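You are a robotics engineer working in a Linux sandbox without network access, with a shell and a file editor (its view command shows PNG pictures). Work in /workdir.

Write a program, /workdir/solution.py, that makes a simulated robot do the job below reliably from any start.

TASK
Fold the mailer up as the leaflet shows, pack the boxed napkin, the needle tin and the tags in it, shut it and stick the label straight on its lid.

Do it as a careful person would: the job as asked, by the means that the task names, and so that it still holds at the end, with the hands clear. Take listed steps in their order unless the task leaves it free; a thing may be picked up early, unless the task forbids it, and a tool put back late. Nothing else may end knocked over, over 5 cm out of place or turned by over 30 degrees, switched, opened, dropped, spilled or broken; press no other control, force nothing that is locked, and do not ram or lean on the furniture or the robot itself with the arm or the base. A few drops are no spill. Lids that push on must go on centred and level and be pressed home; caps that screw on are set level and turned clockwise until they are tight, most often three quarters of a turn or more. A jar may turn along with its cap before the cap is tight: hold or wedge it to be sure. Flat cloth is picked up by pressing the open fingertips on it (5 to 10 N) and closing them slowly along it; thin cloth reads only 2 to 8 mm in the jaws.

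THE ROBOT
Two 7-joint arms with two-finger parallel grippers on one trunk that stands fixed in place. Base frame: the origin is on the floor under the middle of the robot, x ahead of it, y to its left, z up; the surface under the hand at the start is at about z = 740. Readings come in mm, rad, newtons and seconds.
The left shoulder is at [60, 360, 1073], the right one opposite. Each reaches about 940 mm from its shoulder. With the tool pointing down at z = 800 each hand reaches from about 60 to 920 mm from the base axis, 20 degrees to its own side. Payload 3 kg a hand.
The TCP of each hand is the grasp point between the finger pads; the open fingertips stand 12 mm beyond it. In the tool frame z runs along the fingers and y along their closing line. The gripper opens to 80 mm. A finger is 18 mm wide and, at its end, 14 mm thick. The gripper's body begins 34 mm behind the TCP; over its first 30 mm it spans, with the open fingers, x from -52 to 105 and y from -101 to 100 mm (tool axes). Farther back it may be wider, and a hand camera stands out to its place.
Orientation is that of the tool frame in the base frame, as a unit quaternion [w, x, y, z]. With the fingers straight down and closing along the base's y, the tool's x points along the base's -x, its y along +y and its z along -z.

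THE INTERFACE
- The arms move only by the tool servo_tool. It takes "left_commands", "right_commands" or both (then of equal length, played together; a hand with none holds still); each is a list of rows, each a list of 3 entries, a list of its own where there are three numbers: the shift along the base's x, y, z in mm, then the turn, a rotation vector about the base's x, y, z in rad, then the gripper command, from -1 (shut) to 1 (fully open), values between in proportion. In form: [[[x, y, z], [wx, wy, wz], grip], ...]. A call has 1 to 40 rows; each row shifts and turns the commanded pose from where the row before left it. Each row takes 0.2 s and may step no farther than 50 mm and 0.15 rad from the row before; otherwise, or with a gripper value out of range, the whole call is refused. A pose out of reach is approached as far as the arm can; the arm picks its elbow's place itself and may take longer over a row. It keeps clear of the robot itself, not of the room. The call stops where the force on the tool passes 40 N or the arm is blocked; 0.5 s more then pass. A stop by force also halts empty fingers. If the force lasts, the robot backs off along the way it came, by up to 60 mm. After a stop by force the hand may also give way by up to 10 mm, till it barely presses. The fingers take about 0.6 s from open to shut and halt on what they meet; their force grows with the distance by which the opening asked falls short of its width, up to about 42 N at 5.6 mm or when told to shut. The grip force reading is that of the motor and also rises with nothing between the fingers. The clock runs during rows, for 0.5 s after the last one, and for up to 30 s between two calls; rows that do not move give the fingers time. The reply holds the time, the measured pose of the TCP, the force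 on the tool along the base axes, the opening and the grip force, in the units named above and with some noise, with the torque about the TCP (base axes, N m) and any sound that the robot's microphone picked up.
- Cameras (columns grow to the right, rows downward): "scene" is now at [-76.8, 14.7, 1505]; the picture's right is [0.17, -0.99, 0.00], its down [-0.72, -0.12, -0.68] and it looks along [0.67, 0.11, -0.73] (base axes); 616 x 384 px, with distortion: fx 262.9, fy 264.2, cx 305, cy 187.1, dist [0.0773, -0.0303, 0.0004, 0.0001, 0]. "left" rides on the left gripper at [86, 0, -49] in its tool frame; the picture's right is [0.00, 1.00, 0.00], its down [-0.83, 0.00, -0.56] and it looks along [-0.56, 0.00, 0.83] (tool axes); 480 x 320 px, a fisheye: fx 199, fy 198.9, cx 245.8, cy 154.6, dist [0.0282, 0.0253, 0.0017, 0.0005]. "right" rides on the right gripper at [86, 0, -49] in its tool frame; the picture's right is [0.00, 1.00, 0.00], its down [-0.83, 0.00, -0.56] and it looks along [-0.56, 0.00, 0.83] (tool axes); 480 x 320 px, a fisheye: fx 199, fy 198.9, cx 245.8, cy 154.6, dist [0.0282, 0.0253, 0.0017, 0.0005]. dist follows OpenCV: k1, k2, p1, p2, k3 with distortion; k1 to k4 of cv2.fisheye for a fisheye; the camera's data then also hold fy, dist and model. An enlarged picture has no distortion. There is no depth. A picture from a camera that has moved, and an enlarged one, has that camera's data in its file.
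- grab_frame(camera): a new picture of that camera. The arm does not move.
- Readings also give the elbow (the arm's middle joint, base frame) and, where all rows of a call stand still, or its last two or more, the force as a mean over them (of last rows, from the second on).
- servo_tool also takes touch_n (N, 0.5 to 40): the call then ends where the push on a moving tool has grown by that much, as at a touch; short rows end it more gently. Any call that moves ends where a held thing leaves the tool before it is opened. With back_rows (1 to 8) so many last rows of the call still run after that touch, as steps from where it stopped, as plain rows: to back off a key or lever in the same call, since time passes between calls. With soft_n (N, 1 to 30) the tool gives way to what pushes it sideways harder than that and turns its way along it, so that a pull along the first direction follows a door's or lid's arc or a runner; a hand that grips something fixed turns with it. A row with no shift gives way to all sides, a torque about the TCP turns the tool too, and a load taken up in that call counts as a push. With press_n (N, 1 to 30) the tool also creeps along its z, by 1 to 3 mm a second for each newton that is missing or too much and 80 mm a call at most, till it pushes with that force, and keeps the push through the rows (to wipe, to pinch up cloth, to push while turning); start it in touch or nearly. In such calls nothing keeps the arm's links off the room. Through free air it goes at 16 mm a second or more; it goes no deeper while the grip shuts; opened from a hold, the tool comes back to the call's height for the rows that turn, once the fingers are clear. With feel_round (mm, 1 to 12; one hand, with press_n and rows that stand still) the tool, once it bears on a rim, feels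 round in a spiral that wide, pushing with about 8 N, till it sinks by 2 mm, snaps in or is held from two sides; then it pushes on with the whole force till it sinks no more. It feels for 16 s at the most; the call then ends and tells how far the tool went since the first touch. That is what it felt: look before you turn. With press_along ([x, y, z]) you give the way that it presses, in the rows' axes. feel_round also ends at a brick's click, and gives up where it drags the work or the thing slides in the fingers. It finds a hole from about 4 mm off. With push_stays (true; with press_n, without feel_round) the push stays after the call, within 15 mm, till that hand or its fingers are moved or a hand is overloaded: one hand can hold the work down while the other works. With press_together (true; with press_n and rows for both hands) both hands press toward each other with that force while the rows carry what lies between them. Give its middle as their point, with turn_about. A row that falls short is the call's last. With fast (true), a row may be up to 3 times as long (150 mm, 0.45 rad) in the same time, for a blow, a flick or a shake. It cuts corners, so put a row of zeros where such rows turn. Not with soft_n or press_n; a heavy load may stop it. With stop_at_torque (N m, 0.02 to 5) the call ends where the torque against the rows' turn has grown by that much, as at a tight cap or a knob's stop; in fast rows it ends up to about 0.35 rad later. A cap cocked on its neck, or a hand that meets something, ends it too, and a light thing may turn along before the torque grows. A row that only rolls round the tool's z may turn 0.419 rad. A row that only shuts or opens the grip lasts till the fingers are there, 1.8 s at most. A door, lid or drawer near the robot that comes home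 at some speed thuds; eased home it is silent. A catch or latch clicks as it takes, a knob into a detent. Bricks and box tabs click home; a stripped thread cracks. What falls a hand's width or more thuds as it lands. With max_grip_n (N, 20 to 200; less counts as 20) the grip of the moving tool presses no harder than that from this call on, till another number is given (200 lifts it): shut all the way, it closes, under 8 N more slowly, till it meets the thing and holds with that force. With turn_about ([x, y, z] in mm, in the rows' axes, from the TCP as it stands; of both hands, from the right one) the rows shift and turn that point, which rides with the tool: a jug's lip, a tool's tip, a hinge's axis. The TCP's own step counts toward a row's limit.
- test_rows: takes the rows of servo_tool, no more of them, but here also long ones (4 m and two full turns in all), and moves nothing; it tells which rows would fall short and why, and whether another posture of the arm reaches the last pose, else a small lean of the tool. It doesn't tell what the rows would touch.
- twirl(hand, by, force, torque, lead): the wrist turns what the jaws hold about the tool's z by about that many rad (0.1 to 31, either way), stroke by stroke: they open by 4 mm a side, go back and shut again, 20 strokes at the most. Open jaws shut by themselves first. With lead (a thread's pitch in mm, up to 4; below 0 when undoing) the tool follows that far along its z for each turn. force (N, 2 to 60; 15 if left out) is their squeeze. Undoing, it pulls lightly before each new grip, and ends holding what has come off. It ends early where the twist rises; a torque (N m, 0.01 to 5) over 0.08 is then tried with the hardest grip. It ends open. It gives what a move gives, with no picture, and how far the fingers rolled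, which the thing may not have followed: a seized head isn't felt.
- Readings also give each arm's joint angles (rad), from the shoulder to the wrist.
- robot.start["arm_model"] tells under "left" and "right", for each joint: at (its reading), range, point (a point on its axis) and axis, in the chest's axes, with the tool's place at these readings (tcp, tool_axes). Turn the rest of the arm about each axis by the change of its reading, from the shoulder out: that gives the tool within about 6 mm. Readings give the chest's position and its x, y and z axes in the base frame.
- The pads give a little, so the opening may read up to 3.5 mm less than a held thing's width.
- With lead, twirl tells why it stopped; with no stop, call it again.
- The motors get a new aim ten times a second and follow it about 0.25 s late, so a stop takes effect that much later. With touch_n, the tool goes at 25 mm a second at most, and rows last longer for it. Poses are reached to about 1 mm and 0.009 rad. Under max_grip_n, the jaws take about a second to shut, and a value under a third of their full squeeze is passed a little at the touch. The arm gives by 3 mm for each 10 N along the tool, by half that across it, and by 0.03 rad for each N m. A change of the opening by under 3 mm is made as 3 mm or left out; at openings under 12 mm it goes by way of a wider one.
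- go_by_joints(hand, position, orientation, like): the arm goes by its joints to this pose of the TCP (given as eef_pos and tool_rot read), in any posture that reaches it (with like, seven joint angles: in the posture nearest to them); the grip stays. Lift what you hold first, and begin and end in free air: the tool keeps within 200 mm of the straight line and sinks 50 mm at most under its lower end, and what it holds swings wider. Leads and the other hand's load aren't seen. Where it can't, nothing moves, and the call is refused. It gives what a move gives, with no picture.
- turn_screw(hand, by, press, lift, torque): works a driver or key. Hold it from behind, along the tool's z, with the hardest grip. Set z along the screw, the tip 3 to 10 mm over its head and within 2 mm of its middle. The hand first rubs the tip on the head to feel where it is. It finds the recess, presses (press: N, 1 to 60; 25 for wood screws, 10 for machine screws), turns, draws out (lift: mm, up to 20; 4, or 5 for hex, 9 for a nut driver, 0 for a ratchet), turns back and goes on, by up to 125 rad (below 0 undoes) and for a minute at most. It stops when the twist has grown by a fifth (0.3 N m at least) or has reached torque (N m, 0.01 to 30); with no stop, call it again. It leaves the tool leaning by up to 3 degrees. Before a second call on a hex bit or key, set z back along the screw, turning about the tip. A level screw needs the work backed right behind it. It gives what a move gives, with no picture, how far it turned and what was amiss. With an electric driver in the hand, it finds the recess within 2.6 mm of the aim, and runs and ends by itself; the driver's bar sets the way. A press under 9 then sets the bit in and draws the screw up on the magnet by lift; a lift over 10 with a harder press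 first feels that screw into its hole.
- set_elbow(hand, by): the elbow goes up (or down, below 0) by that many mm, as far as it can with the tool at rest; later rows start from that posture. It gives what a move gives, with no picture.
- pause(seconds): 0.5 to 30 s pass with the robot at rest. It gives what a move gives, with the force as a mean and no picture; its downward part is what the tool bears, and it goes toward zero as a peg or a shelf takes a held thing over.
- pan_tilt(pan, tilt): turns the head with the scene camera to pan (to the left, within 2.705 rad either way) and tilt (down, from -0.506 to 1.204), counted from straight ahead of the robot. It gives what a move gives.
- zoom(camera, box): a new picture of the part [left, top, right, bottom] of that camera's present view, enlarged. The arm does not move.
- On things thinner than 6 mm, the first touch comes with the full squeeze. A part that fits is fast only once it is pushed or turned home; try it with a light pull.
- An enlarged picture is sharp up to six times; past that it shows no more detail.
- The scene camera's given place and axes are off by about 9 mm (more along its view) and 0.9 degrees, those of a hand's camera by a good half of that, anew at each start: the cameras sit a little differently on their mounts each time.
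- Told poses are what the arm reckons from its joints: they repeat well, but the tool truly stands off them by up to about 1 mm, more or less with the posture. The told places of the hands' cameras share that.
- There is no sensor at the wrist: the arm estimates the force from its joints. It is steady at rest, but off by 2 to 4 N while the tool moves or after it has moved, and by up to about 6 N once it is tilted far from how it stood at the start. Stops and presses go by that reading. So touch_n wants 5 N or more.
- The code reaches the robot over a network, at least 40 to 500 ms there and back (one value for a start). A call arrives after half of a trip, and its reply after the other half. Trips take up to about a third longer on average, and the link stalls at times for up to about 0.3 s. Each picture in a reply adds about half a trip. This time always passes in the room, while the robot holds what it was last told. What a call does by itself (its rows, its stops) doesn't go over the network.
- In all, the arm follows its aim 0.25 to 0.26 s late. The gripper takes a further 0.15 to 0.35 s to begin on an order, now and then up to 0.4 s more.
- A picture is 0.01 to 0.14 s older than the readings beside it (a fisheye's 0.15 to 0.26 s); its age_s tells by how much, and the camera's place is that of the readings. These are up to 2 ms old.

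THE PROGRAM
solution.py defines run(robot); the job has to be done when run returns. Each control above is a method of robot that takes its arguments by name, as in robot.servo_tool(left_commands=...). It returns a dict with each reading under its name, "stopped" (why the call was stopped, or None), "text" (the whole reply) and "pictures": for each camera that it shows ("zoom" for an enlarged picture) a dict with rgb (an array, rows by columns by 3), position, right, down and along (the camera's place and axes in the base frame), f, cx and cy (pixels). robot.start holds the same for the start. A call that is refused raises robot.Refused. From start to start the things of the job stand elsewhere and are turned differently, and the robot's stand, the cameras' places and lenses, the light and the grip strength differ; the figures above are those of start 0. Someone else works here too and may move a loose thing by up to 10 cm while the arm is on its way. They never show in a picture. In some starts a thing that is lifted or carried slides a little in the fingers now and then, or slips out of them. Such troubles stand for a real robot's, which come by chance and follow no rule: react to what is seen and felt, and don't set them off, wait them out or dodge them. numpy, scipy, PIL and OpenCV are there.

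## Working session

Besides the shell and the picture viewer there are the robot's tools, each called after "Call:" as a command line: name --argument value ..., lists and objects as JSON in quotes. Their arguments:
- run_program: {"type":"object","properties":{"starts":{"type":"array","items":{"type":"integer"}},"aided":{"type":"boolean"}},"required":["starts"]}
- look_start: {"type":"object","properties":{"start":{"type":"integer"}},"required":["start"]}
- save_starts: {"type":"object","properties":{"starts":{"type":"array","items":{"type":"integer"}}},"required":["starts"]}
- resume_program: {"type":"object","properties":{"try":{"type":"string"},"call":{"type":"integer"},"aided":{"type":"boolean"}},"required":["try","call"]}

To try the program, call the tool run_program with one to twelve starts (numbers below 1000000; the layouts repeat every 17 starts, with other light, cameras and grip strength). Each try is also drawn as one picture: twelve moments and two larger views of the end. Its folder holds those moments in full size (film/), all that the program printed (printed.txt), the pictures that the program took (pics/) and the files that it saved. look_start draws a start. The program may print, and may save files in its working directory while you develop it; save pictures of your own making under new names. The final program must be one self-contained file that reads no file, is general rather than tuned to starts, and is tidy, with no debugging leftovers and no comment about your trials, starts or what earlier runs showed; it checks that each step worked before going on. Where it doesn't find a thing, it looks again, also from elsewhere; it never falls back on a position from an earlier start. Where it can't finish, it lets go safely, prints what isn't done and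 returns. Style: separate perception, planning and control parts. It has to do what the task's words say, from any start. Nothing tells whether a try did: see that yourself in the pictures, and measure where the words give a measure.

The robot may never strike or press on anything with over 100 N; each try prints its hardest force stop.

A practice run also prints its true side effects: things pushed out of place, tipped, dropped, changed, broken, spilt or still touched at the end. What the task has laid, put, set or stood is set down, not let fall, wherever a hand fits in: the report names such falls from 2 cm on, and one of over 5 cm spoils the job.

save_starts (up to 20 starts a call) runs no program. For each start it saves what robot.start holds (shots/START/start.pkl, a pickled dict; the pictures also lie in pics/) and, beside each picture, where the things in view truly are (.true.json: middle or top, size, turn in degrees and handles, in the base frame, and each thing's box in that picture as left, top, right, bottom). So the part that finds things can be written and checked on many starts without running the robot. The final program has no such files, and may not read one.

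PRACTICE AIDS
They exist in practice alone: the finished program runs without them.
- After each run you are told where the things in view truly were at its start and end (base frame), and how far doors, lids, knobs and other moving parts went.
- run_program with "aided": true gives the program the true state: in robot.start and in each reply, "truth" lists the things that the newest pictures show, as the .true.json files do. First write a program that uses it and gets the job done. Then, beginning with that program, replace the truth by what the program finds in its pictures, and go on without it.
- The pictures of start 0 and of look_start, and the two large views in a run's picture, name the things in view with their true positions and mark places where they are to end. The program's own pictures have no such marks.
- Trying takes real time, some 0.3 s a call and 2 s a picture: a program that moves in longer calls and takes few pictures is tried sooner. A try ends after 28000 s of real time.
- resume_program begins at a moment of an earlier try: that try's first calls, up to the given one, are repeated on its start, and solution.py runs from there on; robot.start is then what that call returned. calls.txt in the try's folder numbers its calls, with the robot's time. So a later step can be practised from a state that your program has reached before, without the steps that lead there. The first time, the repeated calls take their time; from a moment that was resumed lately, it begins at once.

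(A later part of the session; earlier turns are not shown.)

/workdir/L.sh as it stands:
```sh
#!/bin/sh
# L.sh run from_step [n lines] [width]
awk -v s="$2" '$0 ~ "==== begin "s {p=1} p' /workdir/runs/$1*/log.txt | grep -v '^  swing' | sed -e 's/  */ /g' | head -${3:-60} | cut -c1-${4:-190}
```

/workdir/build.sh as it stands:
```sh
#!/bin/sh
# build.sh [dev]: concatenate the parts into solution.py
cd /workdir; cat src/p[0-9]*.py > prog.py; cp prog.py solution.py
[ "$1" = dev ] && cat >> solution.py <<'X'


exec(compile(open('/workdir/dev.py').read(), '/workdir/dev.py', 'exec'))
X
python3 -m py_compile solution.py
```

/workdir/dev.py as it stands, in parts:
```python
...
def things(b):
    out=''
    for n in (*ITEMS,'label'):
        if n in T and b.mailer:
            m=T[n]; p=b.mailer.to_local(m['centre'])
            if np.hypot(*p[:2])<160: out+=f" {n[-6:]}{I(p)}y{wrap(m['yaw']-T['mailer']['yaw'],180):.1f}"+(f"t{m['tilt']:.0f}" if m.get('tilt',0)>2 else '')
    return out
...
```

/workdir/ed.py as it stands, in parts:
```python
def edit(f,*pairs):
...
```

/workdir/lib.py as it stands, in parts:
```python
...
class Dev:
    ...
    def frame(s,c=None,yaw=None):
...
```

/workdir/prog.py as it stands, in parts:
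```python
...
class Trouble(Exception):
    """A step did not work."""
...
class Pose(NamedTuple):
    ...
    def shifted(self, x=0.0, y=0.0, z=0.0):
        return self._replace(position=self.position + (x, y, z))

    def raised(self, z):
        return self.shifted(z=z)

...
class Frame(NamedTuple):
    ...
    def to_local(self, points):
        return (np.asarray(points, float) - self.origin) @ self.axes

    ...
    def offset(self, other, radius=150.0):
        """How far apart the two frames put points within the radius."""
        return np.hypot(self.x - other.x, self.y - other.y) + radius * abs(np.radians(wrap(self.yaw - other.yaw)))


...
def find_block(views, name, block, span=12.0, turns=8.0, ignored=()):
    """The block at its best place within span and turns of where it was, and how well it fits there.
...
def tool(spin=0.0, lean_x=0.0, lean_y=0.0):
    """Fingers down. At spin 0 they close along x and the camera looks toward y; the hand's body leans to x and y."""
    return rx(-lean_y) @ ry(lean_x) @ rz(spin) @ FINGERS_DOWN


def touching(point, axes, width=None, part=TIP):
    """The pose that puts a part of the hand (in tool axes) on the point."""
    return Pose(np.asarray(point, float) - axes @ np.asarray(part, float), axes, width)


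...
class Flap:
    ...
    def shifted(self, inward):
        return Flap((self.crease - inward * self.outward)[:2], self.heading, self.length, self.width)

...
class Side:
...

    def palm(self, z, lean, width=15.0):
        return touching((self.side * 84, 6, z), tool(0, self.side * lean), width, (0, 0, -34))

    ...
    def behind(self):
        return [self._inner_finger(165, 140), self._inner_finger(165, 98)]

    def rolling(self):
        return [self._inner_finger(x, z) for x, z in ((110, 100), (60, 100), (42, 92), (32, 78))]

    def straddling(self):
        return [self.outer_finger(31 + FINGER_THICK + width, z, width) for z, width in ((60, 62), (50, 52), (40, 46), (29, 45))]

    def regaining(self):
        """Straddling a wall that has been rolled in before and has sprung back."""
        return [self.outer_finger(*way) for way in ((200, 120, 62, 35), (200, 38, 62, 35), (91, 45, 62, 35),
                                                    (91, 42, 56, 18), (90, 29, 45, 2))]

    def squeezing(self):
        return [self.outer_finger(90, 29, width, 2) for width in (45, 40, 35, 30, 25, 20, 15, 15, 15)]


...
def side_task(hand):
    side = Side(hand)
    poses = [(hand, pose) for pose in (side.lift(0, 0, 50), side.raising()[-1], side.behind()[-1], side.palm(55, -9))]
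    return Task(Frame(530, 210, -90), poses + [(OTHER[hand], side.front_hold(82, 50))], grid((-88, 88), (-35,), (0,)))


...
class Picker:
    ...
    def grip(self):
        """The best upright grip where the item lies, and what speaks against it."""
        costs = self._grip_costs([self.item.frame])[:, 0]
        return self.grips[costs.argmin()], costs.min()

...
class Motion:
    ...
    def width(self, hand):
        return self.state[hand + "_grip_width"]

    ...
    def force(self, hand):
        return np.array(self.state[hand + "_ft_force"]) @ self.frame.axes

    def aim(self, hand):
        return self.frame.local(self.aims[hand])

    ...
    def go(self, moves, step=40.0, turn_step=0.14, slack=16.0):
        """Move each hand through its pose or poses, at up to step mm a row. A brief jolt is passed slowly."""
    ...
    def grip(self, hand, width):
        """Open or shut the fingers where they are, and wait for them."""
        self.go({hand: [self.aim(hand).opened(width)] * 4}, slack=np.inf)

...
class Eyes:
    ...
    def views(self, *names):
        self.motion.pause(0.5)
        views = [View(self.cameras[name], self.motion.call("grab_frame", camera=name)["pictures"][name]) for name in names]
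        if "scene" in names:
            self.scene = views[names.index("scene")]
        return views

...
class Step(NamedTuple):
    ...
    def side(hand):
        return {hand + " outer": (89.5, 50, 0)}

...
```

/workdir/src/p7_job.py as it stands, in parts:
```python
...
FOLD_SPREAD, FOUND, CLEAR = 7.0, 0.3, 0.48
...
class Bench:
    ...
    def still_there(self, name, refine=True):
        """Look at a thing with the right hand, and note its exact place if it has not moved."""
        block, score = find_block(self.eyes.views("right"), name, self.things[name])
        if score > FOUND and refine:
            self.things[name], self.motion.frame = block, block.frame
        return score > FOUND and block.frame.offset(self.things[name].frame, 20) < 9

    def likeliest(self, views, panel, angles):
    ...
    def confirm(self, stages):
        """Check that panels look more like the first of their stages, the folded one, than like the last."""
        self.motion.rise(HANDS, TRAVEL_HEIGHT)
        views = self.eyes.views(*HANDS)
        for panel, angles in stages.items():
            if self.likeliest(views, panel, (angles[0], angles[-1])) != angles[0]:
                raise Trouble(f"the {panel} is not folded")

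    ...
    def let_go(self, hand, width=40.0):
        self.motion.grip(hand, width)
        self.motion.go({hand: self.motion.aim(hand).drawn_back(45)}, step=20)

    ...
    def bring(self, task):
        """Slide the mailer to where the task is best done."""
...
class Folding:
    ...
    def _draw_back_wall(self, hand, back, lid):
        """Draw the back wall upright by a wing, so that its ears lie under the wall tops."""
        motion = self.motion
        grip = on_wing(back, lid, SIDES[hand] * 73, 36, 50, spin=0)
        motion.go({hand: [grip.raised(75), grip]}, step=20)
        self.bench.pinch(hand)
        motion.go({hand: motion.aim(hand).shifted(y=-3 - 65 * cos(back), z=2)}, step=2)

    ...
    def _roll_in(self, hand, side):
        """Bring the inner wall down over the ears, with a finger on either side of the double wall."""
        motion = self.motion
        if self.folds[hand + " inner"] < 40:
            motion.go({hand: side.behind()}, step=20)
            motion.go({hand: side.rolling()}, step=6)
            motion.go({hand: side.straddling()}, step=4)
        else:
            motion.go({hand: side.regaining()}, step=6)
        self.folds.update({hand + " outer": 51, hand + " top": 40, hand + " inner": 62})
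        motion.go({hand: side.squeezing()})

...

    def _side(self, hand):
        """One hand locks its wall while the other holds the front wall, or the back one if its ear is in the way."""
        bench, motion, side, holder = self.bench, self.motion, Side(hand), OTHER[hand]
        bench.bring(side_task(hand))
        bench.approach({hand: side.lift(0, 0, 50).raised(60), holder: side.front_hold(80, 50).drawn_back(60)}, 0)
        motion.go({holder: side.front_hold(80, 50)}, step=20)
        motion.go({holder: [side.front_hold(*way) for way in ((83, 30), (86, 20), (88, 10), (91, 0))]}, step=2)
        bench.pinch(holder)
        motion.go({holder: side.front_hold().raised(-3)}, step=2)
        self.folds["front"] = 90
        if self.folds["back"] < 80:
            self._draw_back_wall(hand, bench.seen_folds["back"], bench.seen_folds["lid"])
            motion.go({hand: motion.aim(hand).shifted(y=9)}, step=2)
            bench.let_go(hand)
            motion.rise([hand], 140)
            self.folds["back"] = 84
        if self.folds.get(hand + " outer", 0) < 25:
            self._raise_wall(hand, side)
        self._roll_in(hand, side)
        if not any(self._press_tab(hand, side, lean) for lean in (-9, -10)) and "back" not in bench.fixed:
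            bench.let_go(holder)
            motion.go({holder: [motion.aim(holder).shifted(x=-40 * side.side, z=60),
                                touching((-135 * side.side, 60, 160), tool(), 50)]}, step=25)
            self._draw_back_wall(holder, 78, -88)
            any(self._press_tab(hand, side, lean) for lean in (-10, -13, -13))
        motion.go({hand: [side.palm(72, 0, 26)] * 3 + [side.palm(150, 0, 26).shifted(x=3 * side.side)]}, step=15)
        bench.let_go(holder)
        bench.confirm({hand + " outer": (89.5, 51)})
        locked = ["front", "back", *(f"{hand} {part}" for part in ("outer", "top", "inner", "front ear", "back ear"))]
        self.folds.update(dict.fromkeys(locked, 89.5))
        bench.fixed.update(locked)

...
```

Call:
resume_program --try "090_start10" --call 455 --aided true

```text
start 10: the program ran to its end; ended at 785 s after 21 calls; force stops 0; side effects: mailer front is still touched; mailer left side is still touched; mailer left inner is still touched; mailer left roll is still touched; picture: runs/094_start10/film.png
truly, at the start (base frame, mm): mailer middle [453.0, 136.0, 741.0], turned -86.0 degrees; boxed napkin middle [512.0, -239.0, 754.0], turned -173.0 degrees; mailer inside top [457.0, 136.0, 743.0], turned -86.0 degrees; needle tin middle [553.0, -155.0, 754.0], turned -180.0 degrees; tags middle [457.0, -163.0, 754.0], turned -171.0 degrees; label middle [521.0, -334.0, 821.0], turned -175.0 degrees; mailer back wall middle [537.0, 142.0, 741.0], turned to -0.0 degrees (shut 90.0, open 0.0); mailer lid middle [619.0, 149.0, 741.0], turned to -0.0 degrees (shut 90.0, open 0.0); label feeder middle [525.0, -379.0, 783.0], turned -175.0 degrees; mailer left lid wing middle [611.0, 249.0,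 741.0], turned to 0.0 degrees (shut 90.0, open 0.0); mailer left back ear middle [527.0, 250.0, 741.0], turned to 0.0 degrees (shut 90.0, open 0.0); mailer right lid wing middle [626.0, 48.0, 741.0], turned to 0.0 degrees (shut 90.0, open 0.0); mailer right back ear middle [544.0, 35.0, 741.0], turned to 0.0 degrees (shut 90.0, open 0.0); mailer tuck flap middle [698.0, 155.0, 741.0], turned to -0.0 degrees (shut 90.0, open 0.0); mailer left outer wall middle [444.0, 257.0, 741.0], turned to -0.0 degrees (shut 90.0, open 0.0); mailer right outer wall middle [462.0, 15.0, 741.0], turned to -0.0 degrees (shut 90.0, open 0.0)
truly, at the end (base frame, mm): mailer middle [532.0, 208.0, 741.0], turned -89.0 degrees; boxed napkin middle [512.0, -239.0, 754.0], turned -173.0 degrees; mailer inside top [536.0, 208.0, 743.0], turned -89.0 degrees; needle tin middle [553.0, -155.0, 754.0], turned -180.0 degrees; tags middle [457.0, -163.0, 754.0], turned -171.0 degrees; label middle [521.0, -334.0, 821.0], turned -175.0 degrees; mailer left inner wall middle [531.0, 289.0, 778.0], turned to 116.4 degrees (shut 90.0, open 0.0); mailer left outer wall middle [531.0, 296.0, 774.0], turned to 90.2 degrees (shut 90.0, open 0.0); mailer left back ear middle [565.0, 293.0, 776.0], turned to 89.9 degrees (shut 90.0, open 0.0); mailer left wall top middle [531.0, 292.0, 808.0], turned to 63.3 degrees (shut 90.0, open 0.0); mailer left front ear middle [502.0, 292.0, 772.0], turned to 89.8 degrees (shut 90.0, open 0.0); mailer right front ear middle [504.0, 127.0, 772.0], turned to 101.3 degrees (shut 90.0, open 0.0); mailer front wall middle [481.0, 207.0, 774.0], turned to 90.7 degrees (shut 90.0, open 0.0); mailer right back ear middle [568.0, 119.0, 776.0], turned to 80.6 degrees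 (shut 90.0, open 0.0); mailer back wall middle [589.0, 208.0, 774.0], turned to 79.5 degrees (shut 90.0, open 0.0); mailer right outer wall middle [533.0, 87.0, 742.0], turned to 1.0 degrees (shut 90.0, open 0.0)
truly, parts that move: mailer back wall turns from 90 (shut) to 0 (open) degrees: -0 at the start, -0 to 92.6 on the way, 79.5 at the end; mailer lid turns from 90 (shut) to 0 (open) degrees: -0 at the start, -114.1 to -0 on the way, -89.8 at the end; mailer left lid wing turns from 90 (shut) to 0 (open) degrees: 0 at the start, 0 to 90.5 on the way, 90.4 at the end; mailer left back ear turns from 90 (shut) to 0 (open) degrees: 0 at the start, 0 to 90 on the way, 89.9 at the end; mailer right lid wing turns from 90 (shut) to 0 (open) degrees: 0 at the start, 0 to 0 on the way, 0 at the end; mailer right back ear turns from 90 (shut) to 0 (open) degrees: 0 at the start, 0 to 80.7 on the way, 80.6 at the end; mailer tuck flap turns from 90 (shut) to 0 (open) degrees: -0 at the start, -0 to 66.5 on the way, 66.5 at the end; mailer left outer wall turns from 90 (shut) to 0 (open) degrees: -0 at the start, -0.2 to 90.5 on the way, 90.2 at the end
start at (-82,6,29) F (4,-2,0) w15.9 gf2 c 0 B78 lo90 lt46 li123
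lean at (-86,6,29) F (4,-1,0) w9.0 gf17 c 0 B78 lo90 lt56 li123
w4 at (-86,6,29) F (5,-1,0) w9.0 gf14 c 0 B78 lo90 lt59 li121
w8 at (-86,6,28) F (3,0,0) w9.9 gf4 c 0 B79 lo90 lt59 li120
70 at (-86,7,26) F (5,-2,4) w9.7 gf3 c 0 B79 lo90 lt60 li120
67 at (-86,7,25) F (5,-1,8) w9.9 gf4 c 0 B79 lo90 lt60 li120
64 at (-86,7,25) F (4,-5,16) w9.9 gf4 c 0 B79 lo90 lt60 li119
61 at (-86,7,25) F (4,-8,23) w9.9 gf4 c 0 B79 lo90 lt61 li119
58 at (-86,8,25) F (3,-9,27) w9.9 gf4 c 0 B79 lo90 lt62 li117
56 at (-86,8,25) F (2,-11,33) w9.9 gf4 c 0 B80 lo90 lt63 li116
end F91 B80 L-90 T67 lo90 lt63 li116 lfe90 lbe90 lw90 rt6 ri84 rfe101 rbe81 rw94
```

```bash
cd /workdir && echo '{}' > cfg.json && python3 - <<'E'
from ed import edit
edit('p4',
 ('''    def palm(self, z, lean, width=15.0):''','''    def palm(self, z, lean, width):'''),
 ('''side.palm(55, -9))]''','''side.palm(55, -5, 8))]'''),
 ('''(45, 40, 35, 30, 25, 20, 15, 15, 15)]''','''(45, 40, 35, 30, 25, 20, 15, 15)]'''))
edit('p7',
 (('''        if self.folds[hand + " inner"] < 40:
            motion.go({hand: side.behind()}''','''    def _side(self, hand):'''),
'''        if self.folds[hand + " outer"] > 80:
            motion.go({hand: [side.straddling()[0].raised(60), *side.straddling()]}, step=6)
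        elif self.folds[hand + " inner"] > 40:
            motion.go({hand: side.regaining()}, step=6)
        else:
            motion.go({hand: side.behind()}, step=20)
            motion.go({hand: side.rolling()}, step=6)
            motion.go({hand: side.straddling()}, step=4)
        self.folds.update({hand + " outer": 51, hand + " top": 40, hand + " inner": 62})
        motion.go({hand: side.squeezing()})

    def _press_tab(self, hand, side):
        """Squeeze the inner wall flat on the ears, rocking its tab over the slot, and press it down with the palm."""
        motion, clicks = self.motion, self.motion.clicks
        for lean in (-2, -5, -1, -6):
            motion.go({hand: side.palm(75, lean, 0)}, step=1, turn_step=0.02)
            motion.grip(hand, 4)
            if motion.width(hand) < 11.5:
                break
        motion.grip(hand, 8)
        for height in (70, 67, 64, 61, 58, 56):
            if motion.clicks > clicks and height < 61 or motion.force(hand)[2] > 28:
                break
            motion.go({hand: side.palm(height, -3, 8)}, step=1, slack=20)
        motion.go({hand: side.palm(70, -2, 8)}, step=2)

'''),
 ('''        bench.bring(side_task(hand))
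''','''        clicks, stood = motion.clicks, self.folds.get(hand + " outer", 0) > 80
        bench.bring(side_task(hand))
'''),
 (('''        if not any(self._press_tab(hand, side, lean) for lean in (-9, -10))''','''        locked = ["front"'''),
'''        self._press_tab(hand, side)
        if motion.clicks == clicks and "back" not in bench.fixed:
            bench.let_go(holder)
            motion.go({holder: [motion.aim(holder).shifted(x=-40 * side.side, z=60),
                                touching((-135 * side.side, 60, 160), tool(), 50)]}, step=25)
            motion.grip(hand, 15)
            self._draw_back_wall(holder, 78, -88)
        if motion.clicks == clicks:
            self._press_tab(hand, side)
        motion.go({hand: [side.palm(72, 0, 26)] * 3 + [side.palm(150, 0, 26).shifted(x=3 * side.side)]}, step=15)
        bench.let_go(holder)
        if motion.clicks == clicks and not stood:
            raise Trouble("the tab has not clicked")
        bench.confirm({hand + " outer": (89.5, 51)})
'''),
 ('''        if score > FOUND and refine:
            self.things[name], self.motion.frame = block, block.frame
        return score > FOUND and block.frame.offset(self.things[name].frame, 20) < 9
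''','''        along, across, _ = self.things[name].frame.to_local(block.frame.origin)
        if score > FOUND and refine:
            self.things[name], self.motion.frame = block, block.frame
        return score > FOUND and abs(along) < 11.5 and abs(across) < (11.5 if refine else 6)
'''))
E
cat ed.py; ./build.sh dev; sed -n '/def _side/,/def left_side/p' src/p7_job.py
```

```text
def edit(f,*pairs):
    f='/workdir/src/'+[x for x in __import__('os').listdir('/workdir/src') if x.startswith(f)][0] if not f.endswith('.py') else f
    s=open(f).read()
    for a,b in pairs:
        if isinstance(a,tuple):
            assert s.count(a[0])==1,(f,a[0],s.count(a[0]))
            i=s.index(a[0]); j=s.index(a[1],i+1) if a[1] else len(s); s=s[:i]+b+s[j:]
        else:
            assert s.count(a)==1,(f,a,s.count(a)); s=s.replace(a,b)
    open(f,'w').write(s)
    def _side(self, hand):
        """One hand locks its wall while the other holds the front wall, or the back one if its ear is in the way."""
        bench, motion, side, holder = self.bench, self.motion, Side(hand), OTHER[hand]
        clicks, stood = motion.clicks, self.folds.get(hand + " outer", 0) > 80
        bench.bring(side_task(hand))
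        bench.approach({hand: side.lift(0, 0, 50).raised(60), holder: side.front_hold(80, 50).drawn_back(60)}, 0)
        motion.go({holder: side.front_hold(80, 50)}, step=20)
        motion.go({holder: [side.front_hold(*way) for way in ((83, 30), (86, 20), (88, 10), (91, 0))]}, step=2)
        bench.pinch(holder)
        motion.go({holder: side.front_hold().raised(-3)}, step=2)
        self.folds["front"] = 90
        if self.folds["back"] < 80:
            self._draw_back_wall(hand, bench.seen_folds["back"], bench.seen_folds["lid"])
            motion.go({hand: motion.aim(hand).shifted(y=9)}, step=2)
            bench.let_go(hand)
            motion.rise([hand], 140)
            self.folds["back"] = 84
        if self.folds.get(hand + " outer", 0) < 25:
            self._raise_wall(hand, side)
        self._roll_in(hand, side)
        self._press_tab(hand, side)
        if motion.clicks == clicks and "back" not in bench.fixed:
            bench.let_go(holder)
            motion.go({holder: [motion.aim(holder).shifted(x=-40 * side.side, z=60),
                                touching((-135 * side.side, 60, 160), tool(), 50)]}, step=25)
            motion.grip(hand, 15)
            self._draw_back_wall(holder, 78, -88)
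        if motion.clicks == clicks:
            self._press_tab(hand, side)
        motion.go({hand: [side.palm(72, 0, 26)] * 3 + [side.palm(150, 0, 26).shifted(x=3 * side.side)]}, step=15)
        bench.let_go(holder)
        if motion.clicks == clicks and not stood:
            raise Trouble("the tab has not clicked")
        bench.confirm({hand + " outer": (89.5, 51)})
        locked = ["front", "back", *(f"{hand} {part}" for part in ("outer", "top", "inner", "front ear", "back ear"))]
        self.folds.update(dict.fromkeys(locked, 89.5))
        bench.fixed.update(locked)

    def left_side(self):
```

```bash
cd /workdir && python3 - <<'E'
from ed import edit
edit('p7',
 (('''        block, score = find_block(self.eyes.views("right"), name, self.things[name])
''','''    def likeliest'''),
'''        thing = self.things[name]
        block, score = find_block(self.eyes.views("right"), name, thing)
        along, across, _ = np.abs(thing.frame.to_local(block.frame.origin)) - 3 * refine
        if score > FOUND and refine:
            self.things[name], self.motion.frame = block, block.frame
        return score > FOUND and along < 4 + thing.length / 15 and across < 7

'''))
E
./build.sh dev; nproc; free -g
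```

```text
2
               total        used        free      shared  buff/cache   available
Mem:               3           0           3           0           0           3
Swap:              0           0           0
```

Call:
run_program --starts '[0,10,9]' --aided true

```text
start 0: the program ran to its end; ended at 771 s after 418 calls; force stops 0; side effects: none; picture: runs/095_start0/film.png
truly, at the start (base frame, mm): mailer middle [513.0, 305.0, 741.0], turned -132.0 degrees; boxed napkin middle [731.0, -139.0, 754.0], turned 103.0 degrees; mailer inside top [516.0, 302.0, 743.0], turned -132.0 degrees; needle tin middle [819.0, -171.0, 754.0], turned 96.0 degrees; tags middle [801.0, -77.0, 754.0], turned 105.0 degrees; label middle [637.0, -156.0, 821.0], turned 101.0 degrees; mailer left outer wall middle [594.0, 395.0, 741.0], turned to -0.0 degrees (shut 90.0, open 0.0); mailer left back ear middle [647.0, 329.0, 741.0], turned to 0.0 degrees (shut 90.0, open 0.0); mailer left wall top middle [618.0, 421.0, 741.0], turned to -0.0 degrees (shut 90.0, open 0.0); mailer left front ear middle [524.0, 440.0, 741.0], turned to -0.0 degrees (shut 90.0, open 0.0); mailer left inner wall middle [642.0, 447.0, 741.0], turned to -0.0 degrees (shut 90.0, open 0.0); mailer back wall middle [576.0, 248.0, 741.0], turned to -0.0 degrees (shut 90.0, open 0.0); label feeder middle [593.0, -165.0, 783.0], turned 101.0 degrees; mailer front wall middle [451.0, 360.0, 741.0], turned to 0.0 degrees (shut 90.0, open 0.0); mailer left lid wing middle [704.0, 268.0, 741.0], turned to 0.0 degrees (shut 90.0, open 0.0); mailer lid middle [637.0, 193.0, 741.0], turned to -0.0 degrees (shut 90.0, open 0.0)
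truly, at the end (base frame, mm): mailer middle [513.0, 208.0, 741.0], turned -63.0 degrees; boxed napkin middle [731.0, -139.0, 754.0], turned 103.0 degrees; mailer inside top [516.0, 210.0, 743.0], turned -63.0 degrees; needle tin middle [819.0, -171.0, 754.0], turned 96.0 degrees; tags middle [801.0, -77.0, 754.0], turned 105.0 degrees; label middle [637.0, -156.0, 821.0], turned 101.0 degrees; mailer left inner wall middle [438.0, 356.0, 773.0], turned to 77.0 degrees (shut 90.0, open 0.0); label feeder middle [593.0, -165.0, 783.0], turned 101.0 degrees; mailer left lid wing middle [585.0, 332.0, 819.0], turned to 90.1 degrees (shut 90.0, open 0.0); mailer left wall top middle [442.0, 348.0, 742.0], turned to 3.0 degrees (shut 90.0, open 0.0); mailer left back ear middle [524.0, 333.0, 770.0], turned to -20.8 degrees (shut 90.0, open 0.0); mailer left outer wall middle [458.0, 316.0, 742.0], turned to 0.0 degrees (shut 90.0, open 0.0); mailer left front ear middle [405.0, 273.0, 770.0], turned to -20.1 degrees (shut 90.0, open 0.0); order board middle [687.0, -147.0, 743.0], turned 101.0 degrees; mailer lid middle [617.0, 261.0, 796.0], turned to -86.0 degrees (shut 90.0, open 0.0); mailer tuck flap middle [674.0, 291.0, 812.0], turned to 66.7 degrees (shut 90.0, open 0.0)
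truly, parts that move: mailer left outer wall turns from 90 (shut) to 0 (open) degrees: -0 at the start, -3.5 to 1.6 on the way, 0 at the end; mailer left back ear turns from 90 (shut) to 0 (open) degrees: 0 at the start, -44.4 to 0.4 on the way, -20.8 at the end; mailer left wall top turns from 90 (shut) to 0 (open) degrees: -0 at the start, -1.4 to 17.1 on the way, 3 at the end; mailer left front ear turns from 90 (shut) to 0 (open) degrees: -0 at the start, -40.5 to -0 on the way, -20.1 at the end; mailer left inner wall turns from 90 (shut) to 0 (open) degrees: -0 at the start, -0 to 154.4 on the way, 77 at the end; mailer back wall turns from 90 (shut) to 0 (open) degrees: -0 at the start, -0.1 to 152.2 on the way, 75.9 at the end; mailer front wall turns from 90 (shut) to 0 (open) degrees: 0 at the start, 0 to 151.5 on the way, 75.8 at the end; mailer left lid wing turns from 90 (shut) to 0 (open) degrees: 0 at the start, 0 to 168.9 on the way, 90.1 at the end
Trying to fold the right ears in: a hand was held back.
Trying to fold the right ears in: a pose was out of reach.
Trying to fold the right ears in: a pose was out of reach.
Trying to fold the right ears in: a pose was out of reach.
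FAILED right_ears
Trying to get the hands clear: a pose was out of reach.
end r793 F76 B76 L-86 T67 lt3 li77 lfe-20 lbe-21 lw90 rt3 ri87 rfe68 rbe92 rw96

start 10: the program ran to its end; ended at 1301 s after 787 calls; force stops 2, the hardest at 40 N; side effects: none; picture: runs/095_start10/film.png
truly, at the start (base frame, mm): mailer middle [453.0, 136.0, 741.0], turned -86.0 degrees; boxed napkin middle [512.0, -239.0, 754.0], turned -173.0 degrees; mailer inside top [457.0, 136.0, 743.0], turned -86.0 degrees; needle tin middle [553.0, -155.0, 754.0], turned -180.0 degrees; tags middle [457.0, -163.0, 754.0], turned -171.0 degrees; label middle [521.0, -334.0, 821.0], turned -175.0 degrees; mailer back wall middle [537.0, 142.0, 741.0], turned to -0.0 degrees (shut 90.0, open 0.0); mailer lid middle [619.0, 149.0, 741.0], turned to -0.0 degrees (shut 90.0, open 0.0); label feeder middle [525.0, -379.0, 783.0], turned -175.0 degrees; mailer left lid wing middle [611.0, 249.0, 741.0], turned to 0.0 degrees (shut 90.0, open 0.0); mailer left back ear middle [527.0, 250.0, 741.0], turned to 0.0 degrees (shut 90.0, open 0.0); mailer right lid wing middle [626.0, 48.0, 741.0], turned to 0.0 degrees (shut 90.0, open 0.0); mailer right back ear middle [544.0, 35.0, 741.0], turned to 0.0 degrees (shut 90.0, open 0.0); mailer tuck flap middle [698.0, 155.0, 741.0], turned to -0.0 degrees (shut 90.0, open 0.0); mailer left outer wall middle [444.0, 257.0, 741.0], turned to -0.0 degrees (shut 90.0, open 0.0); mailer right outer wall middle [462.0, 15.0, 741.0], turned to -0.0 degrees (shut 90.0, open 0.0)
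truly, at the end (base frame, mm): mailer middle [469.0, 209.0, 741.0], turned -87.0 degrees; label middle [471.0, 188.0, 806.0], turned -87.0 degrees; label feeder middle [525.0, -379.0, 783.0], turned -175.0 degrees; order board middle [516.0, -283.0, 743.0], turned -175.0 degrees; mailer left wall top middle [464.0, 294.0, 807.0], turned to 77.2 degrees (shut 90.0, open 0.0); mailer left outer wall middle [464.0, 298.0, 774.0], turned to 89.7 degrees (shut 90.0, open 0.0); mailer left inner wall middle [464.0, 291.0, 776.0], turned to 102.0 degrees (shut 90.0, open 0.0); mailer left lid wing middle [466.0, 285.0, 780.0], turned to 92.6 degrees (shut 90.0, open 0.0); teal stitched napkin middle [686.0, 702.0, 741.0], its own corners [[818.0, 581.0, 741.0], [809.0, 825.0, 742.0], [562.0, 818.0, 741.0], [571.0, 575.0, 743.0]], 100% lying open; mailer lid middle [469.0, 209.0, 804.0], turned to 91.5 degrees (shut 90.0, open 0.0); mailer front wall middle [417.0, 207.0, 774.0], turned to 89.2 degrees (shut 90.0, open 0.0); mailer tuck flap middle [420.0, 207.0, 773.0], turned to 88.1 degrees (shut 90.0, open 0.0); mailer back wall middle [519.0, 212.0, 774.0], turned to 91.2 degrees (shut 90.0, open 0.0)
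truly, parts that move: mailer back wall turns from 90 (shut) to 0 (open) degrees: -0 at the start, -0.1 to 149.2 on the way, 91.2 at the end; mailer lid turns from 90 (shut) to 0 (open) degrees: -0 at the start, -140 to 91.5 on the way, 91.5 at the end; mailer left lid wing turns from 90 (shut) to 0 (open) degrees: 0 at the start, 0 to 172 on the way, 92.6 at the end; mailer left back ear turns from 90 (shut) to 0 (open) degrees: 0 at the start, -32.1 to 151.1 on the way, 89.5 at the end; mailer right lid wing turns from 90 (shut) to 0 (open) degrees: 0 at the start, 0 to 172 on the way, 89.2 at the end; mailer right back ear turns from 90 (shut) to 0 (open) degrees: 0 at the start, -15.8 to 149.1 on the way, 89.5 at the end; mailer tuck flap turns from 90 (shut) to 0 (open) degrees: -0 at the start, -0 to 115 on the way, 88.1 at the end; mailer left outer wall turns from 90 (shut) to 0 (open) degrees: -0 at the start, -2.7 to 90.5 on the way, 89.7 at the end
end r1478 F89 B91 L92 T88 lo90 lt77 li102 lfe90 lbe90 lw93 ro90 rt79 ri100 rfe90 rbe90 rw89  napkin(3,-2,11)y0.0 le tin(0,0,27)y0.0 tags(-1,-1,43)y0.0 label(21,-1,66)y0.0t3

start 9: the program ran to its end; ended at 1358 s after 726 calls; force stops 0; side effects: none; picture: runs/095_start9/film.png
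truly, at the start (base frame, mm): mailer middle [664.0, 215.0, 741.0], turned -65.0 degrees; boxed napkin middle [817.0, -197.0, 754.0], turned 78.0 degrees; mailer inside top [667.0, 217.0, 743.0], turned -65.0 degrees; needle tin middle [884.0, -262.0, 754.0], turned 71.0 degrees; tags middle [906.0, -169.0, 754.0], turned 80.0 degrees; label middle [724.0, -175.0, 821.0], turned 76.0 degrees; mailer front wall middle [588.0, 179.0, 741.0], turned to 0.0 degrees (shut 90.0, open 0.0); mailer left front ear middle [543.0, 277.0, 741.0], turned to -0.0 degrees (shut 90.0, open 0.0); label feeder middle [680.0, -164.0, 783.0], turned 76.0 degrees; mailer left outer wall middle [612.0, 325.0, 741.0], turned to -0.0 degrees (shut 90.0, open 0.0); mailer right front ear middle [635.0, 83.0, 741.0], turned to -0.0 degrees (shut 90.0, open 0.0); mailer left wall top middle [596.0, 357.0, 741.0], turned to -0.0 degrees (shut 90.0, open 0.0); mailer left inner wall middle [581.0, 389.0, 741.0], turned to -0.0 degrees (shut 90.0, open 0.0); mailer back wall middle [740.0, 251.0, 741.0], turned to -0.0 degrees (shut 90.0, open 0.0); mailer right outer wall middle [715.0, 106.0, 741.0], turned to -0.0 degrees (shut 90.0, open 0.0); mailer left back ear middle [692.0, 348.0, 741.0], turned to 0.0 degrees (shut 90.0, open 0.0)
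truly, at the end (base frame, mm): mailer middle [590.0, 201.0, 741.0], turned -70.0 degrees; boxed napkin middle [592.0, 198.0, 751.0], turned 110.0 degrees; mailer inside top [593.0, 202.0, 743.0], turned -70.0 degrees; needle tin middle [591.0, 201.0, 767.0], turned 110.0 degrees; tags middle [906.0, -169.0, 754.0], turned 80.0 degrees; label middle [725.0, -174.0, 821.0], turned 76.0 degrees; label feeder middle [681.0, -164.0, 783.0], turned 76.0 degrees; mailer left wall top middle [561.0, 281.0, 807.0], turned to 80.7 degrees (shut 90.0, open 0.0); mailer left lid wing middle [659.0, 307.0, 832.0], turned to 90.9 degrees (shut 90.0, open 0.0); mailer left outer wall middle [560.0, 284.0, 774.0], turned to 89.6 degrees (shut 90.0, open 0.0); mailer left inner wall middle [562.0, 278.0, 776.0], turned to 98.6 degrees (shut 90.0, open 0.0)
truly, parts that move: mailer front wall turns from 90 (shut) to 0 (open) degrees: 0 at the start, -0.2 to 150.7 on the way, 89.2 at the end; mailer left front ear turns from 90 (shut) to 0 (open) degrees: -0 at the start, -37.3 to 161.2 on the way, 89.5 at the end; mailer left outer wall turns from 90 (shut) to 0 (open) degrees: -0 at the start, -2.2 to 90.5 on the way, 89.6 at the end; mailer right front ear turns from 90 (shut) to 0 (open) degrees: -0 at the start, -37.3 to 160.2 on the way, 89.5 at the end; mailer left wall top turns from 90 (shut) to 0 (open) degrees: -0 at the start, -1.1 to 83.6 on the way, 80.7 at the end; mailer left inner wall turns from 90 (shut) to 0 (open) degrees: -0 at the start, -25.8 to 154.5 on the way, 98.6 at the end; mailer back wall turns from 90 (shut) to 0 (open) degrees: -0 at the start, -0.1 to 150 on the way, 89 at the end; mailer right outer wall turns from 90 (shut) to 0 (open) degrees: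 -0 at the start, -2.3 to 90.5 on the way, 89.7 at the end
Trying to pack the tags: a move was stopped: stopped in row 6 (right hand): the arm was blocked (forearm on something outside); the commanded pose is now the measured one.
Trying to pack the tags: a move was stopped: stopped in row 6 (right hand): the arm was blocked (forearm on something outside); the commanded pose is now the measured one.
Trying to pack the tags: a move was stopped: stopped in row 6 (right hand): the arm was blocked (forearm on something outside); the commanded pose is now the measured one.
Trying to pack the tags: a move was stopped: stopped in row 6 (right hand): the arm was blocked (forearm on something outside); the commanded pose is now the measured one.
FAILED tags
end r1409 F89 B89 L-87 T67 lo90 lt81 li99 lfe90 lbe90 lw91 ro90 rt79 ri100 rfe90 rbe90 rw94  napkin(2,1,11)y0.0 le tin(-1,1,27)y0.0
```

View /workdir/runs/095_start10/film.png

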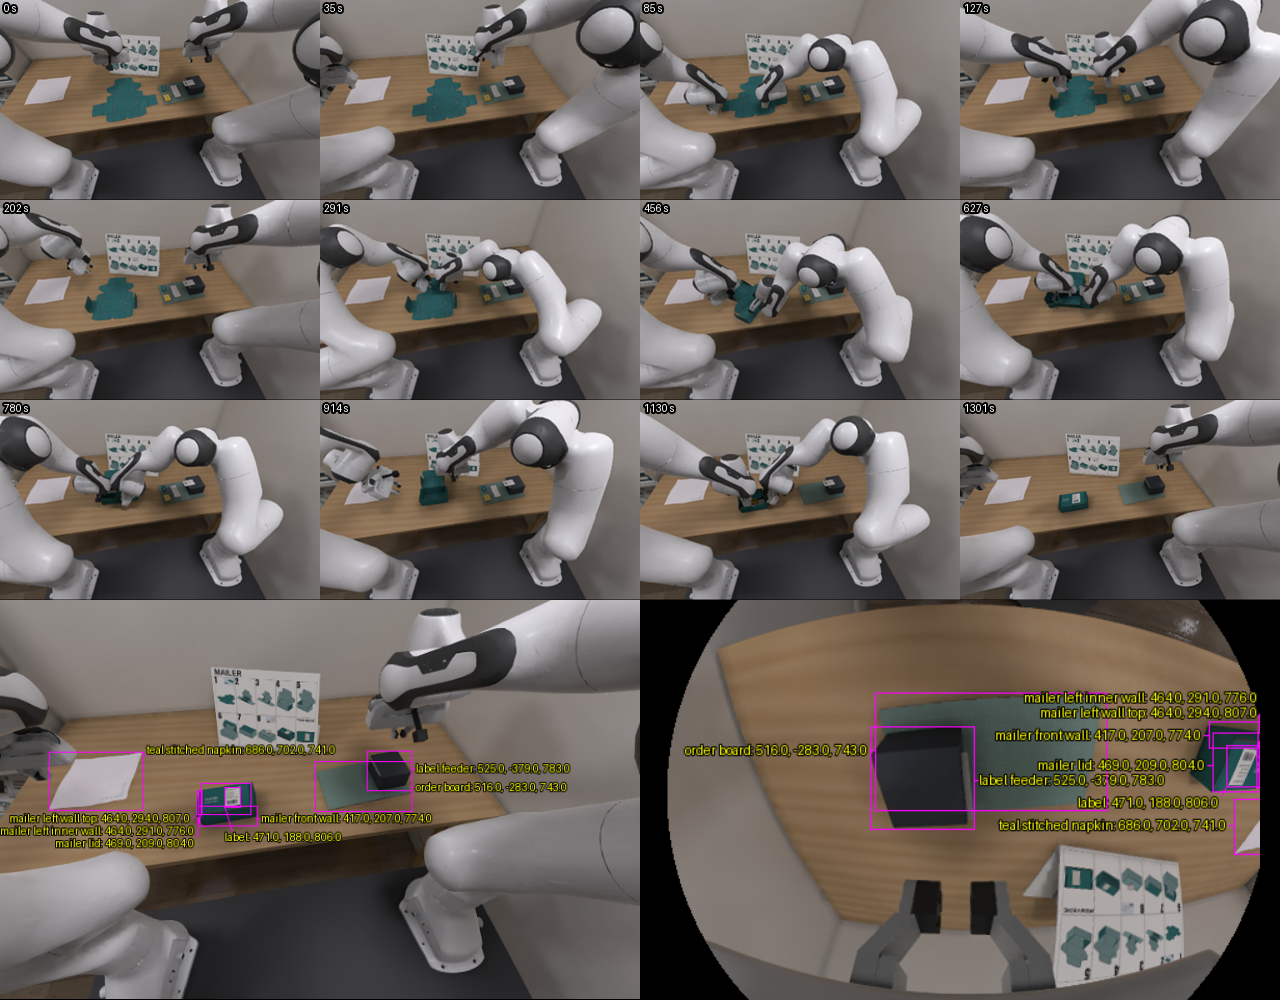

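```bash
cd /workdir; grep -E "^== |TROUBLE|STOP" runs/095_start10/log.txt | cut -c1-170; ./L.sh 095_start0 front_and_back 75 200 | tail -52
```

```text
== survey t39.5 r44 (453,135,-85)  
== left_inner_wall t120.2 r148 (490,205,-90) lt7 li90 
== right_inner_wall t176.0 r226 (489,205,-90) li90 rt6 ri90 
== wings t298.3 r349 (467,215,-93) li85 lw104 ri90 rw104 
== tuck_flap t382.4 r426 (481,189,-35) T67 lw103 ri85 rw103 
   STOP touch_table:1652 stopped in row 4 (right hand): the force on the tool passed its limit 
   STOP _lift:1770 stopped in row 5 (right hand): the force on the tool passed its limit 
== front_and_back t507.0 r563 (481,192,-34) F92 B82 L-90 T67 li84 lfe-28 lbe-16 lw90 rfe-28 rw103 
== right_ears t593.9 r663 (511,204,-63) F76 B67 lt4 li86 lfe-28 lbe-15 ri85 rfe98 rbe88 
== left_ears t676.7 r766 (501,229,-105) F75 B66 li86 lfe95 lbe89 rt4 ri86 rfe98 rbe88 
== left_side t817.2 r968 (531,207,-90) B91 L-90 T66 lo90 lt79 li100 lfe90 lbe90 lw93 rw90 
== right_side t912.6 r1115 (523,211,-89) rw89 
== place_box t940.0 r1138 (465,209,-88)  
== napkin t1008.1 r1191 (468,209,-87) L-87 lw93 rw89  napkin(3,0,11)y0.0
== needle_tin t1049.6 r1223 (469,209,-86) L-87 lw93 rw89  napkin(3,-1,11)y0.0 le tin(-1,-1,27)y0.0
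== tags t1088.9 r1254 (467,208,-86) L-87 lw93 rw89  napkin(2,1,11)y0.0 le tin(-2,1,27)y0.0 tags(-2,0,43)y1.0
== lid t1163.1 r1339 (467,208,-87) L90 T89 lw93  napkin(2,1,11)y0.0 le tin(-2,2,27)y0.0 tags(-2,0,43)y0.0
== lay_label t1224.5 r1417 (467,208,-87) L92 T88 rw89  napkin(2,1,11)y0.0 le tin(-2,2,27)y0.0 tags(-1,0,43)y0.0 label(19,2,66)y0.0
== press_label t1294.8 r1474 (470,209,-86) L92 T88 rw89  napkin(3,-2,11)y0.0 le tin(0,0,27)y0.0 tags(-1,-1,43)y0.0 label(21,-1,66)y0.0t3
 touch_table:1658 t458 r at(0,-133,1) lag(0,0,0) F(2,0,0) w44 | rw103
 _feel_edge:1751 t460 r at(0,-129,0) lag(0,-1,0) F(1,0,1) w44 | rw103
 _feel_edge:1753 t462 r at(-1,-125,0) lag(-1,-3,0) F(3,-8,5) w44 | rw103
 _lift:1765 t463 r at(-1,-125,0) lag(-1,-4,0) F(4,-11,3) w44 | rw103
 _lift:1766 t465 r at(-1,-117,30) lag(-1,-4,-1) F(0,-14,3) w44 | F26 rw103
 _lift:1767 t466 r at(-1,-133,8) lag(-1,0,0) F(1,1,1) w44 | F7 rw103
 _lift:1769 t469 r at(-1,-129,1) lag(-1,0,1) F(2,-1,1) w44 | F7 rw103
 _lift:1765 t471 r at(-1,-123,0) lag(-1,-3,0) F(3,-8,2) w44 | F6 rw103
 _lift:1766 t474 r at(-1,-101,50) lag(-1,-1,-1) F(1,-3,-2) w44 | F47 B3 rw103
 _lift:1767 t476 r at(0,-134,8) lag(0,0,0) F(1,0,0) w44 | F19 rw103
 _lift:1770 t480 r at(-1,-73,43) lag(-1,-1,-1) F(0,-4,-2) w44 | F74 rw103
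 LIKE _lift:1771 front 75 true 74 {0: -24920, 75: 0}
 _fold_over:1779 t485 r at(0,-15,30) lag(0,-2,4) F(-1,-13,10) w44 | F144 lfe-17 rfe-17 rw103
 front_and_back:1832 t486 r at(0,-13,27) lag(0,2,9) F(0,-4,15) w44 | F148 lfe-30 rfe-30 rw103
 _take_wing:1818 t488 l at(-3,26,124) lag(0,-1,0) F(-1,-2,-2) w50 | F149 li90 lfe-29 ri87 rfe-29
 _take_wing:1820 t491 l at(-72,167,74) lag(0,0,0) F(-2,-2,1) w50 | F149 T67 lfe-29 lw101 rfe-29
 SEE see:1564 1 (517,222,-35) sup 115 mis 0.01 err[0.6 1.9] yaw0.0 lw96/101 T69/67 F156/149
 _take_wing:1822 t494 l at(-73,167,22) lag(-1,0,0) F(-2,0,-1) w50 | F149 T67 lfe-30 lw101 rfe-30
 _take_wing:1823 t497 l at(-74,166,12) lag(0,0,0) F(-3,0,1) w50 | F149 T67 lfe-30 lw101 rfe-30
 pinch:1674 t499 l at(-74,166,11) lag(0,0,0) F(-4,-2,-1) w3 | F149 T67 lfe-30 lw90 rfe-30
 front_and_back:1834 t508 l at(-77,132,64) lag(0,3,0) F(-5,5,-3) w3 | F152 B58 L-60 T67 lfe-40 lw90 rfe-40
 front_and_back:1835 t510 l at(-76,156,41) lag(1,0,0) F(-1,-1,0) w3 | F151 B30 L-34 T67 lfe-40 lw90 rfe-40
 front_and_back:1836 t514 r at(0,-77,43) lag(0,1,0) F(1,0,1) w44 | F90 B26 L-31 T67 lfe-20 lw89 rfe-20 rw103
 front_and_back:1841 t519 r at(-25,-61,7) lag(0,0,1) F(1,-2,1) w44 | F90 B26 L-31 T67 lt6 lfe-20 lw89 rfe-20
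 front_and_back:1842 t529 l at(-75,39,54) lag(2,4,9) F(-6,13,22) w3 | F103 B147 L-137 T67 lt6 li90 lfe-20 lbe-20 lw90
 front_and_back:1845 t531 l at(-75,33,52) lag(2,4,7) F(-5,13,16) w3 | F118 B150 L-140 T67 lt6 li90 lfe-20 lbe-31 lw90
 front_and_back:1845 t532 l at(-75,28,51) lag(2,4,6) F(-3,12,12) w3 | F132 B151 L-140 T67 lt6 li90 lfe-20 lbe-36 lw90
 front_and_back:1845 t534 l at(-76,25,52) lag(1,5,6) F(-6,14,12) w3 | F138 B151 L-140 T67 lt6 li90 lfe-20 lbe-38 lw90
 front_and_back:1845 t535 l at(-75,23,51) lag(2,7,6) F(-4,17,12) w3 | F137 B151 L-140 T67 lt6 li90 lfe-20 lbe-40 lw90
 front_and_back:1847 t550 l at(-74,32,51) lag(3,-3,6) F(-3,-7,16) w3 | F121 B151 L-140 T67 lt6 li90 lfe-20 lbe-41 lw90
 front_and_back:1848 t553 l at(-77,88,83) lag(0,0,0) F(-2,-1,-1) w3 | F94 B96 L-95 T67 li90 lfe-20 lbe-23 lw90 rfe-20
 let_go:1679 t555 l at(-77,88,83) lag(0,0,0) F(-2,-2,-1) w40 | F91 B84 L-90 T67 li90 lfe-20 lbe-23 lw90 rfe-20
 let_go:1680 t557 l at(-77,82,127) lag(0,0,0) F(-1,-1,-2) w40 | F90 B83 L-90 T67 li90 lfe-20 lbe-23 lw90 rfe-20
 front_and_back:1850 t558 r at(-25,-79,9) lag(0,0,1) F(2,-1,0) w44 | F90 B83 L-90 T67 li90 lfe-20 lbe-23 lw90 rfe-20
 confirm:1628 t560 l at(-77,82,177) lag(0,0,0) F(-1,-1,0) w40 r at(-25,-79,180) lag(0,0,1) F(2,-1,-1) w44 | F90 B83 L-90 T67 li90 lfe-20 lbe-23 lw90 rw103
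 LIKE confirm:1631 front 88 true 90 {88: 0, 0: -11532}
 LIKE confirm:1631 back 85 true 83 {85: 0, 0: -14346}
 LIKE confirm:1631 lid -88 true -90 {-88: 0, 0: -20860}
== front_and_back t563.2 r588 (518,221,-35) F90 B83 L-90 T67 li90 lfe-20 lbe-23 lw90 rw103 
==== begin right_ears
 hover:1494 t565 l at(-123,148,177) lag(0,0,0) F(-2,-2,0) w40 r at(21,-144,180) lag(0,0,1) F(0,0,-1) w44 | F90 B83 L-90 T67 li90 lfe-20 lbe-23 lw90 rfe-20 rw103
 hover:1500 t573 l at(-159,0,175) lag(0,0,0) F(-3,-1,0) w50 | F90 B83 L-90 T67 lt6 li90 lfe-20 lbe-23 lw90
 SEE see:1564 1 (516,220,-36) sup 194 mis 0.01 err[2.2 1.7] yaw0.5 li90/90 lw95/90 T63/67 F89/90 B85/83 L-91/-90 lfe-1/-20 lbe-23/-23
 approach:1508 t576 l at(-159,0,107) lag(0,0,1) F(-2,0,0) w50 | F90 B83 L-90 T67 lt6 li90 lfe-20 lbe-23 lw90
 SEE see:1564 1 (516,220,-35) sup 151 mis 0.06 err[2.5 1.6] yaw0.5 li94/90 lw91/90 T64/67 F95/90 B83/83 L-87/-90 lfe-2/-20 lbe-26/-23
 approach:1510 t580 l at(-159,0,81) lag(0,0,0) F(-1,0,-1) w50 | F90 B83 L-90 T67 lt6 li90 lfe-20 lbe-23 lw90
 take_hold:1713 t581 l at(-159,0,37) lag(0,0,1) F(-4,-1,1) w50 | F90 B83 L-90 T67 lt6 li90 lfe-20 lbe-23 lw90
 pinch:1674 t583 l at(-159,0,37) lag(0,0,0) F(-4,0,0) w3 | F90 B83 L-90 T67 lt5 li86 lfe-20 lbe-23 lw90
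 slide:1707 t587 l at(-140,56,36) lag(0,0,0) F(-3,-3,-1) w3 | F90 B82 L-88 T67 lt5 li86 lfe-20 lbe-23 lw90
 _ears:1860 t588 l at(-166,1,35) lag(0,1,4) F(-2,-1,10) w3 | F90 B82 L-88 T67 li79 lfe-20 lbe-23 lw90
 _ears:1863 t593 r at(117,63,138) lag(0,0,0) F(1,0,1) w76 | L-88 li78 lfe-20 lbe-23 lw90 ri87 rbe-23 rw103
 SEE see:1564 1 (508,205,-63) sup 197 mis 0.01 err[1. 1.9] yaw0.3 li81/78 ri88/87 rw92/103 lw88/90 L-89/-88 lfe-20/-20 lbe-25/-23 rbe-21/-23
```

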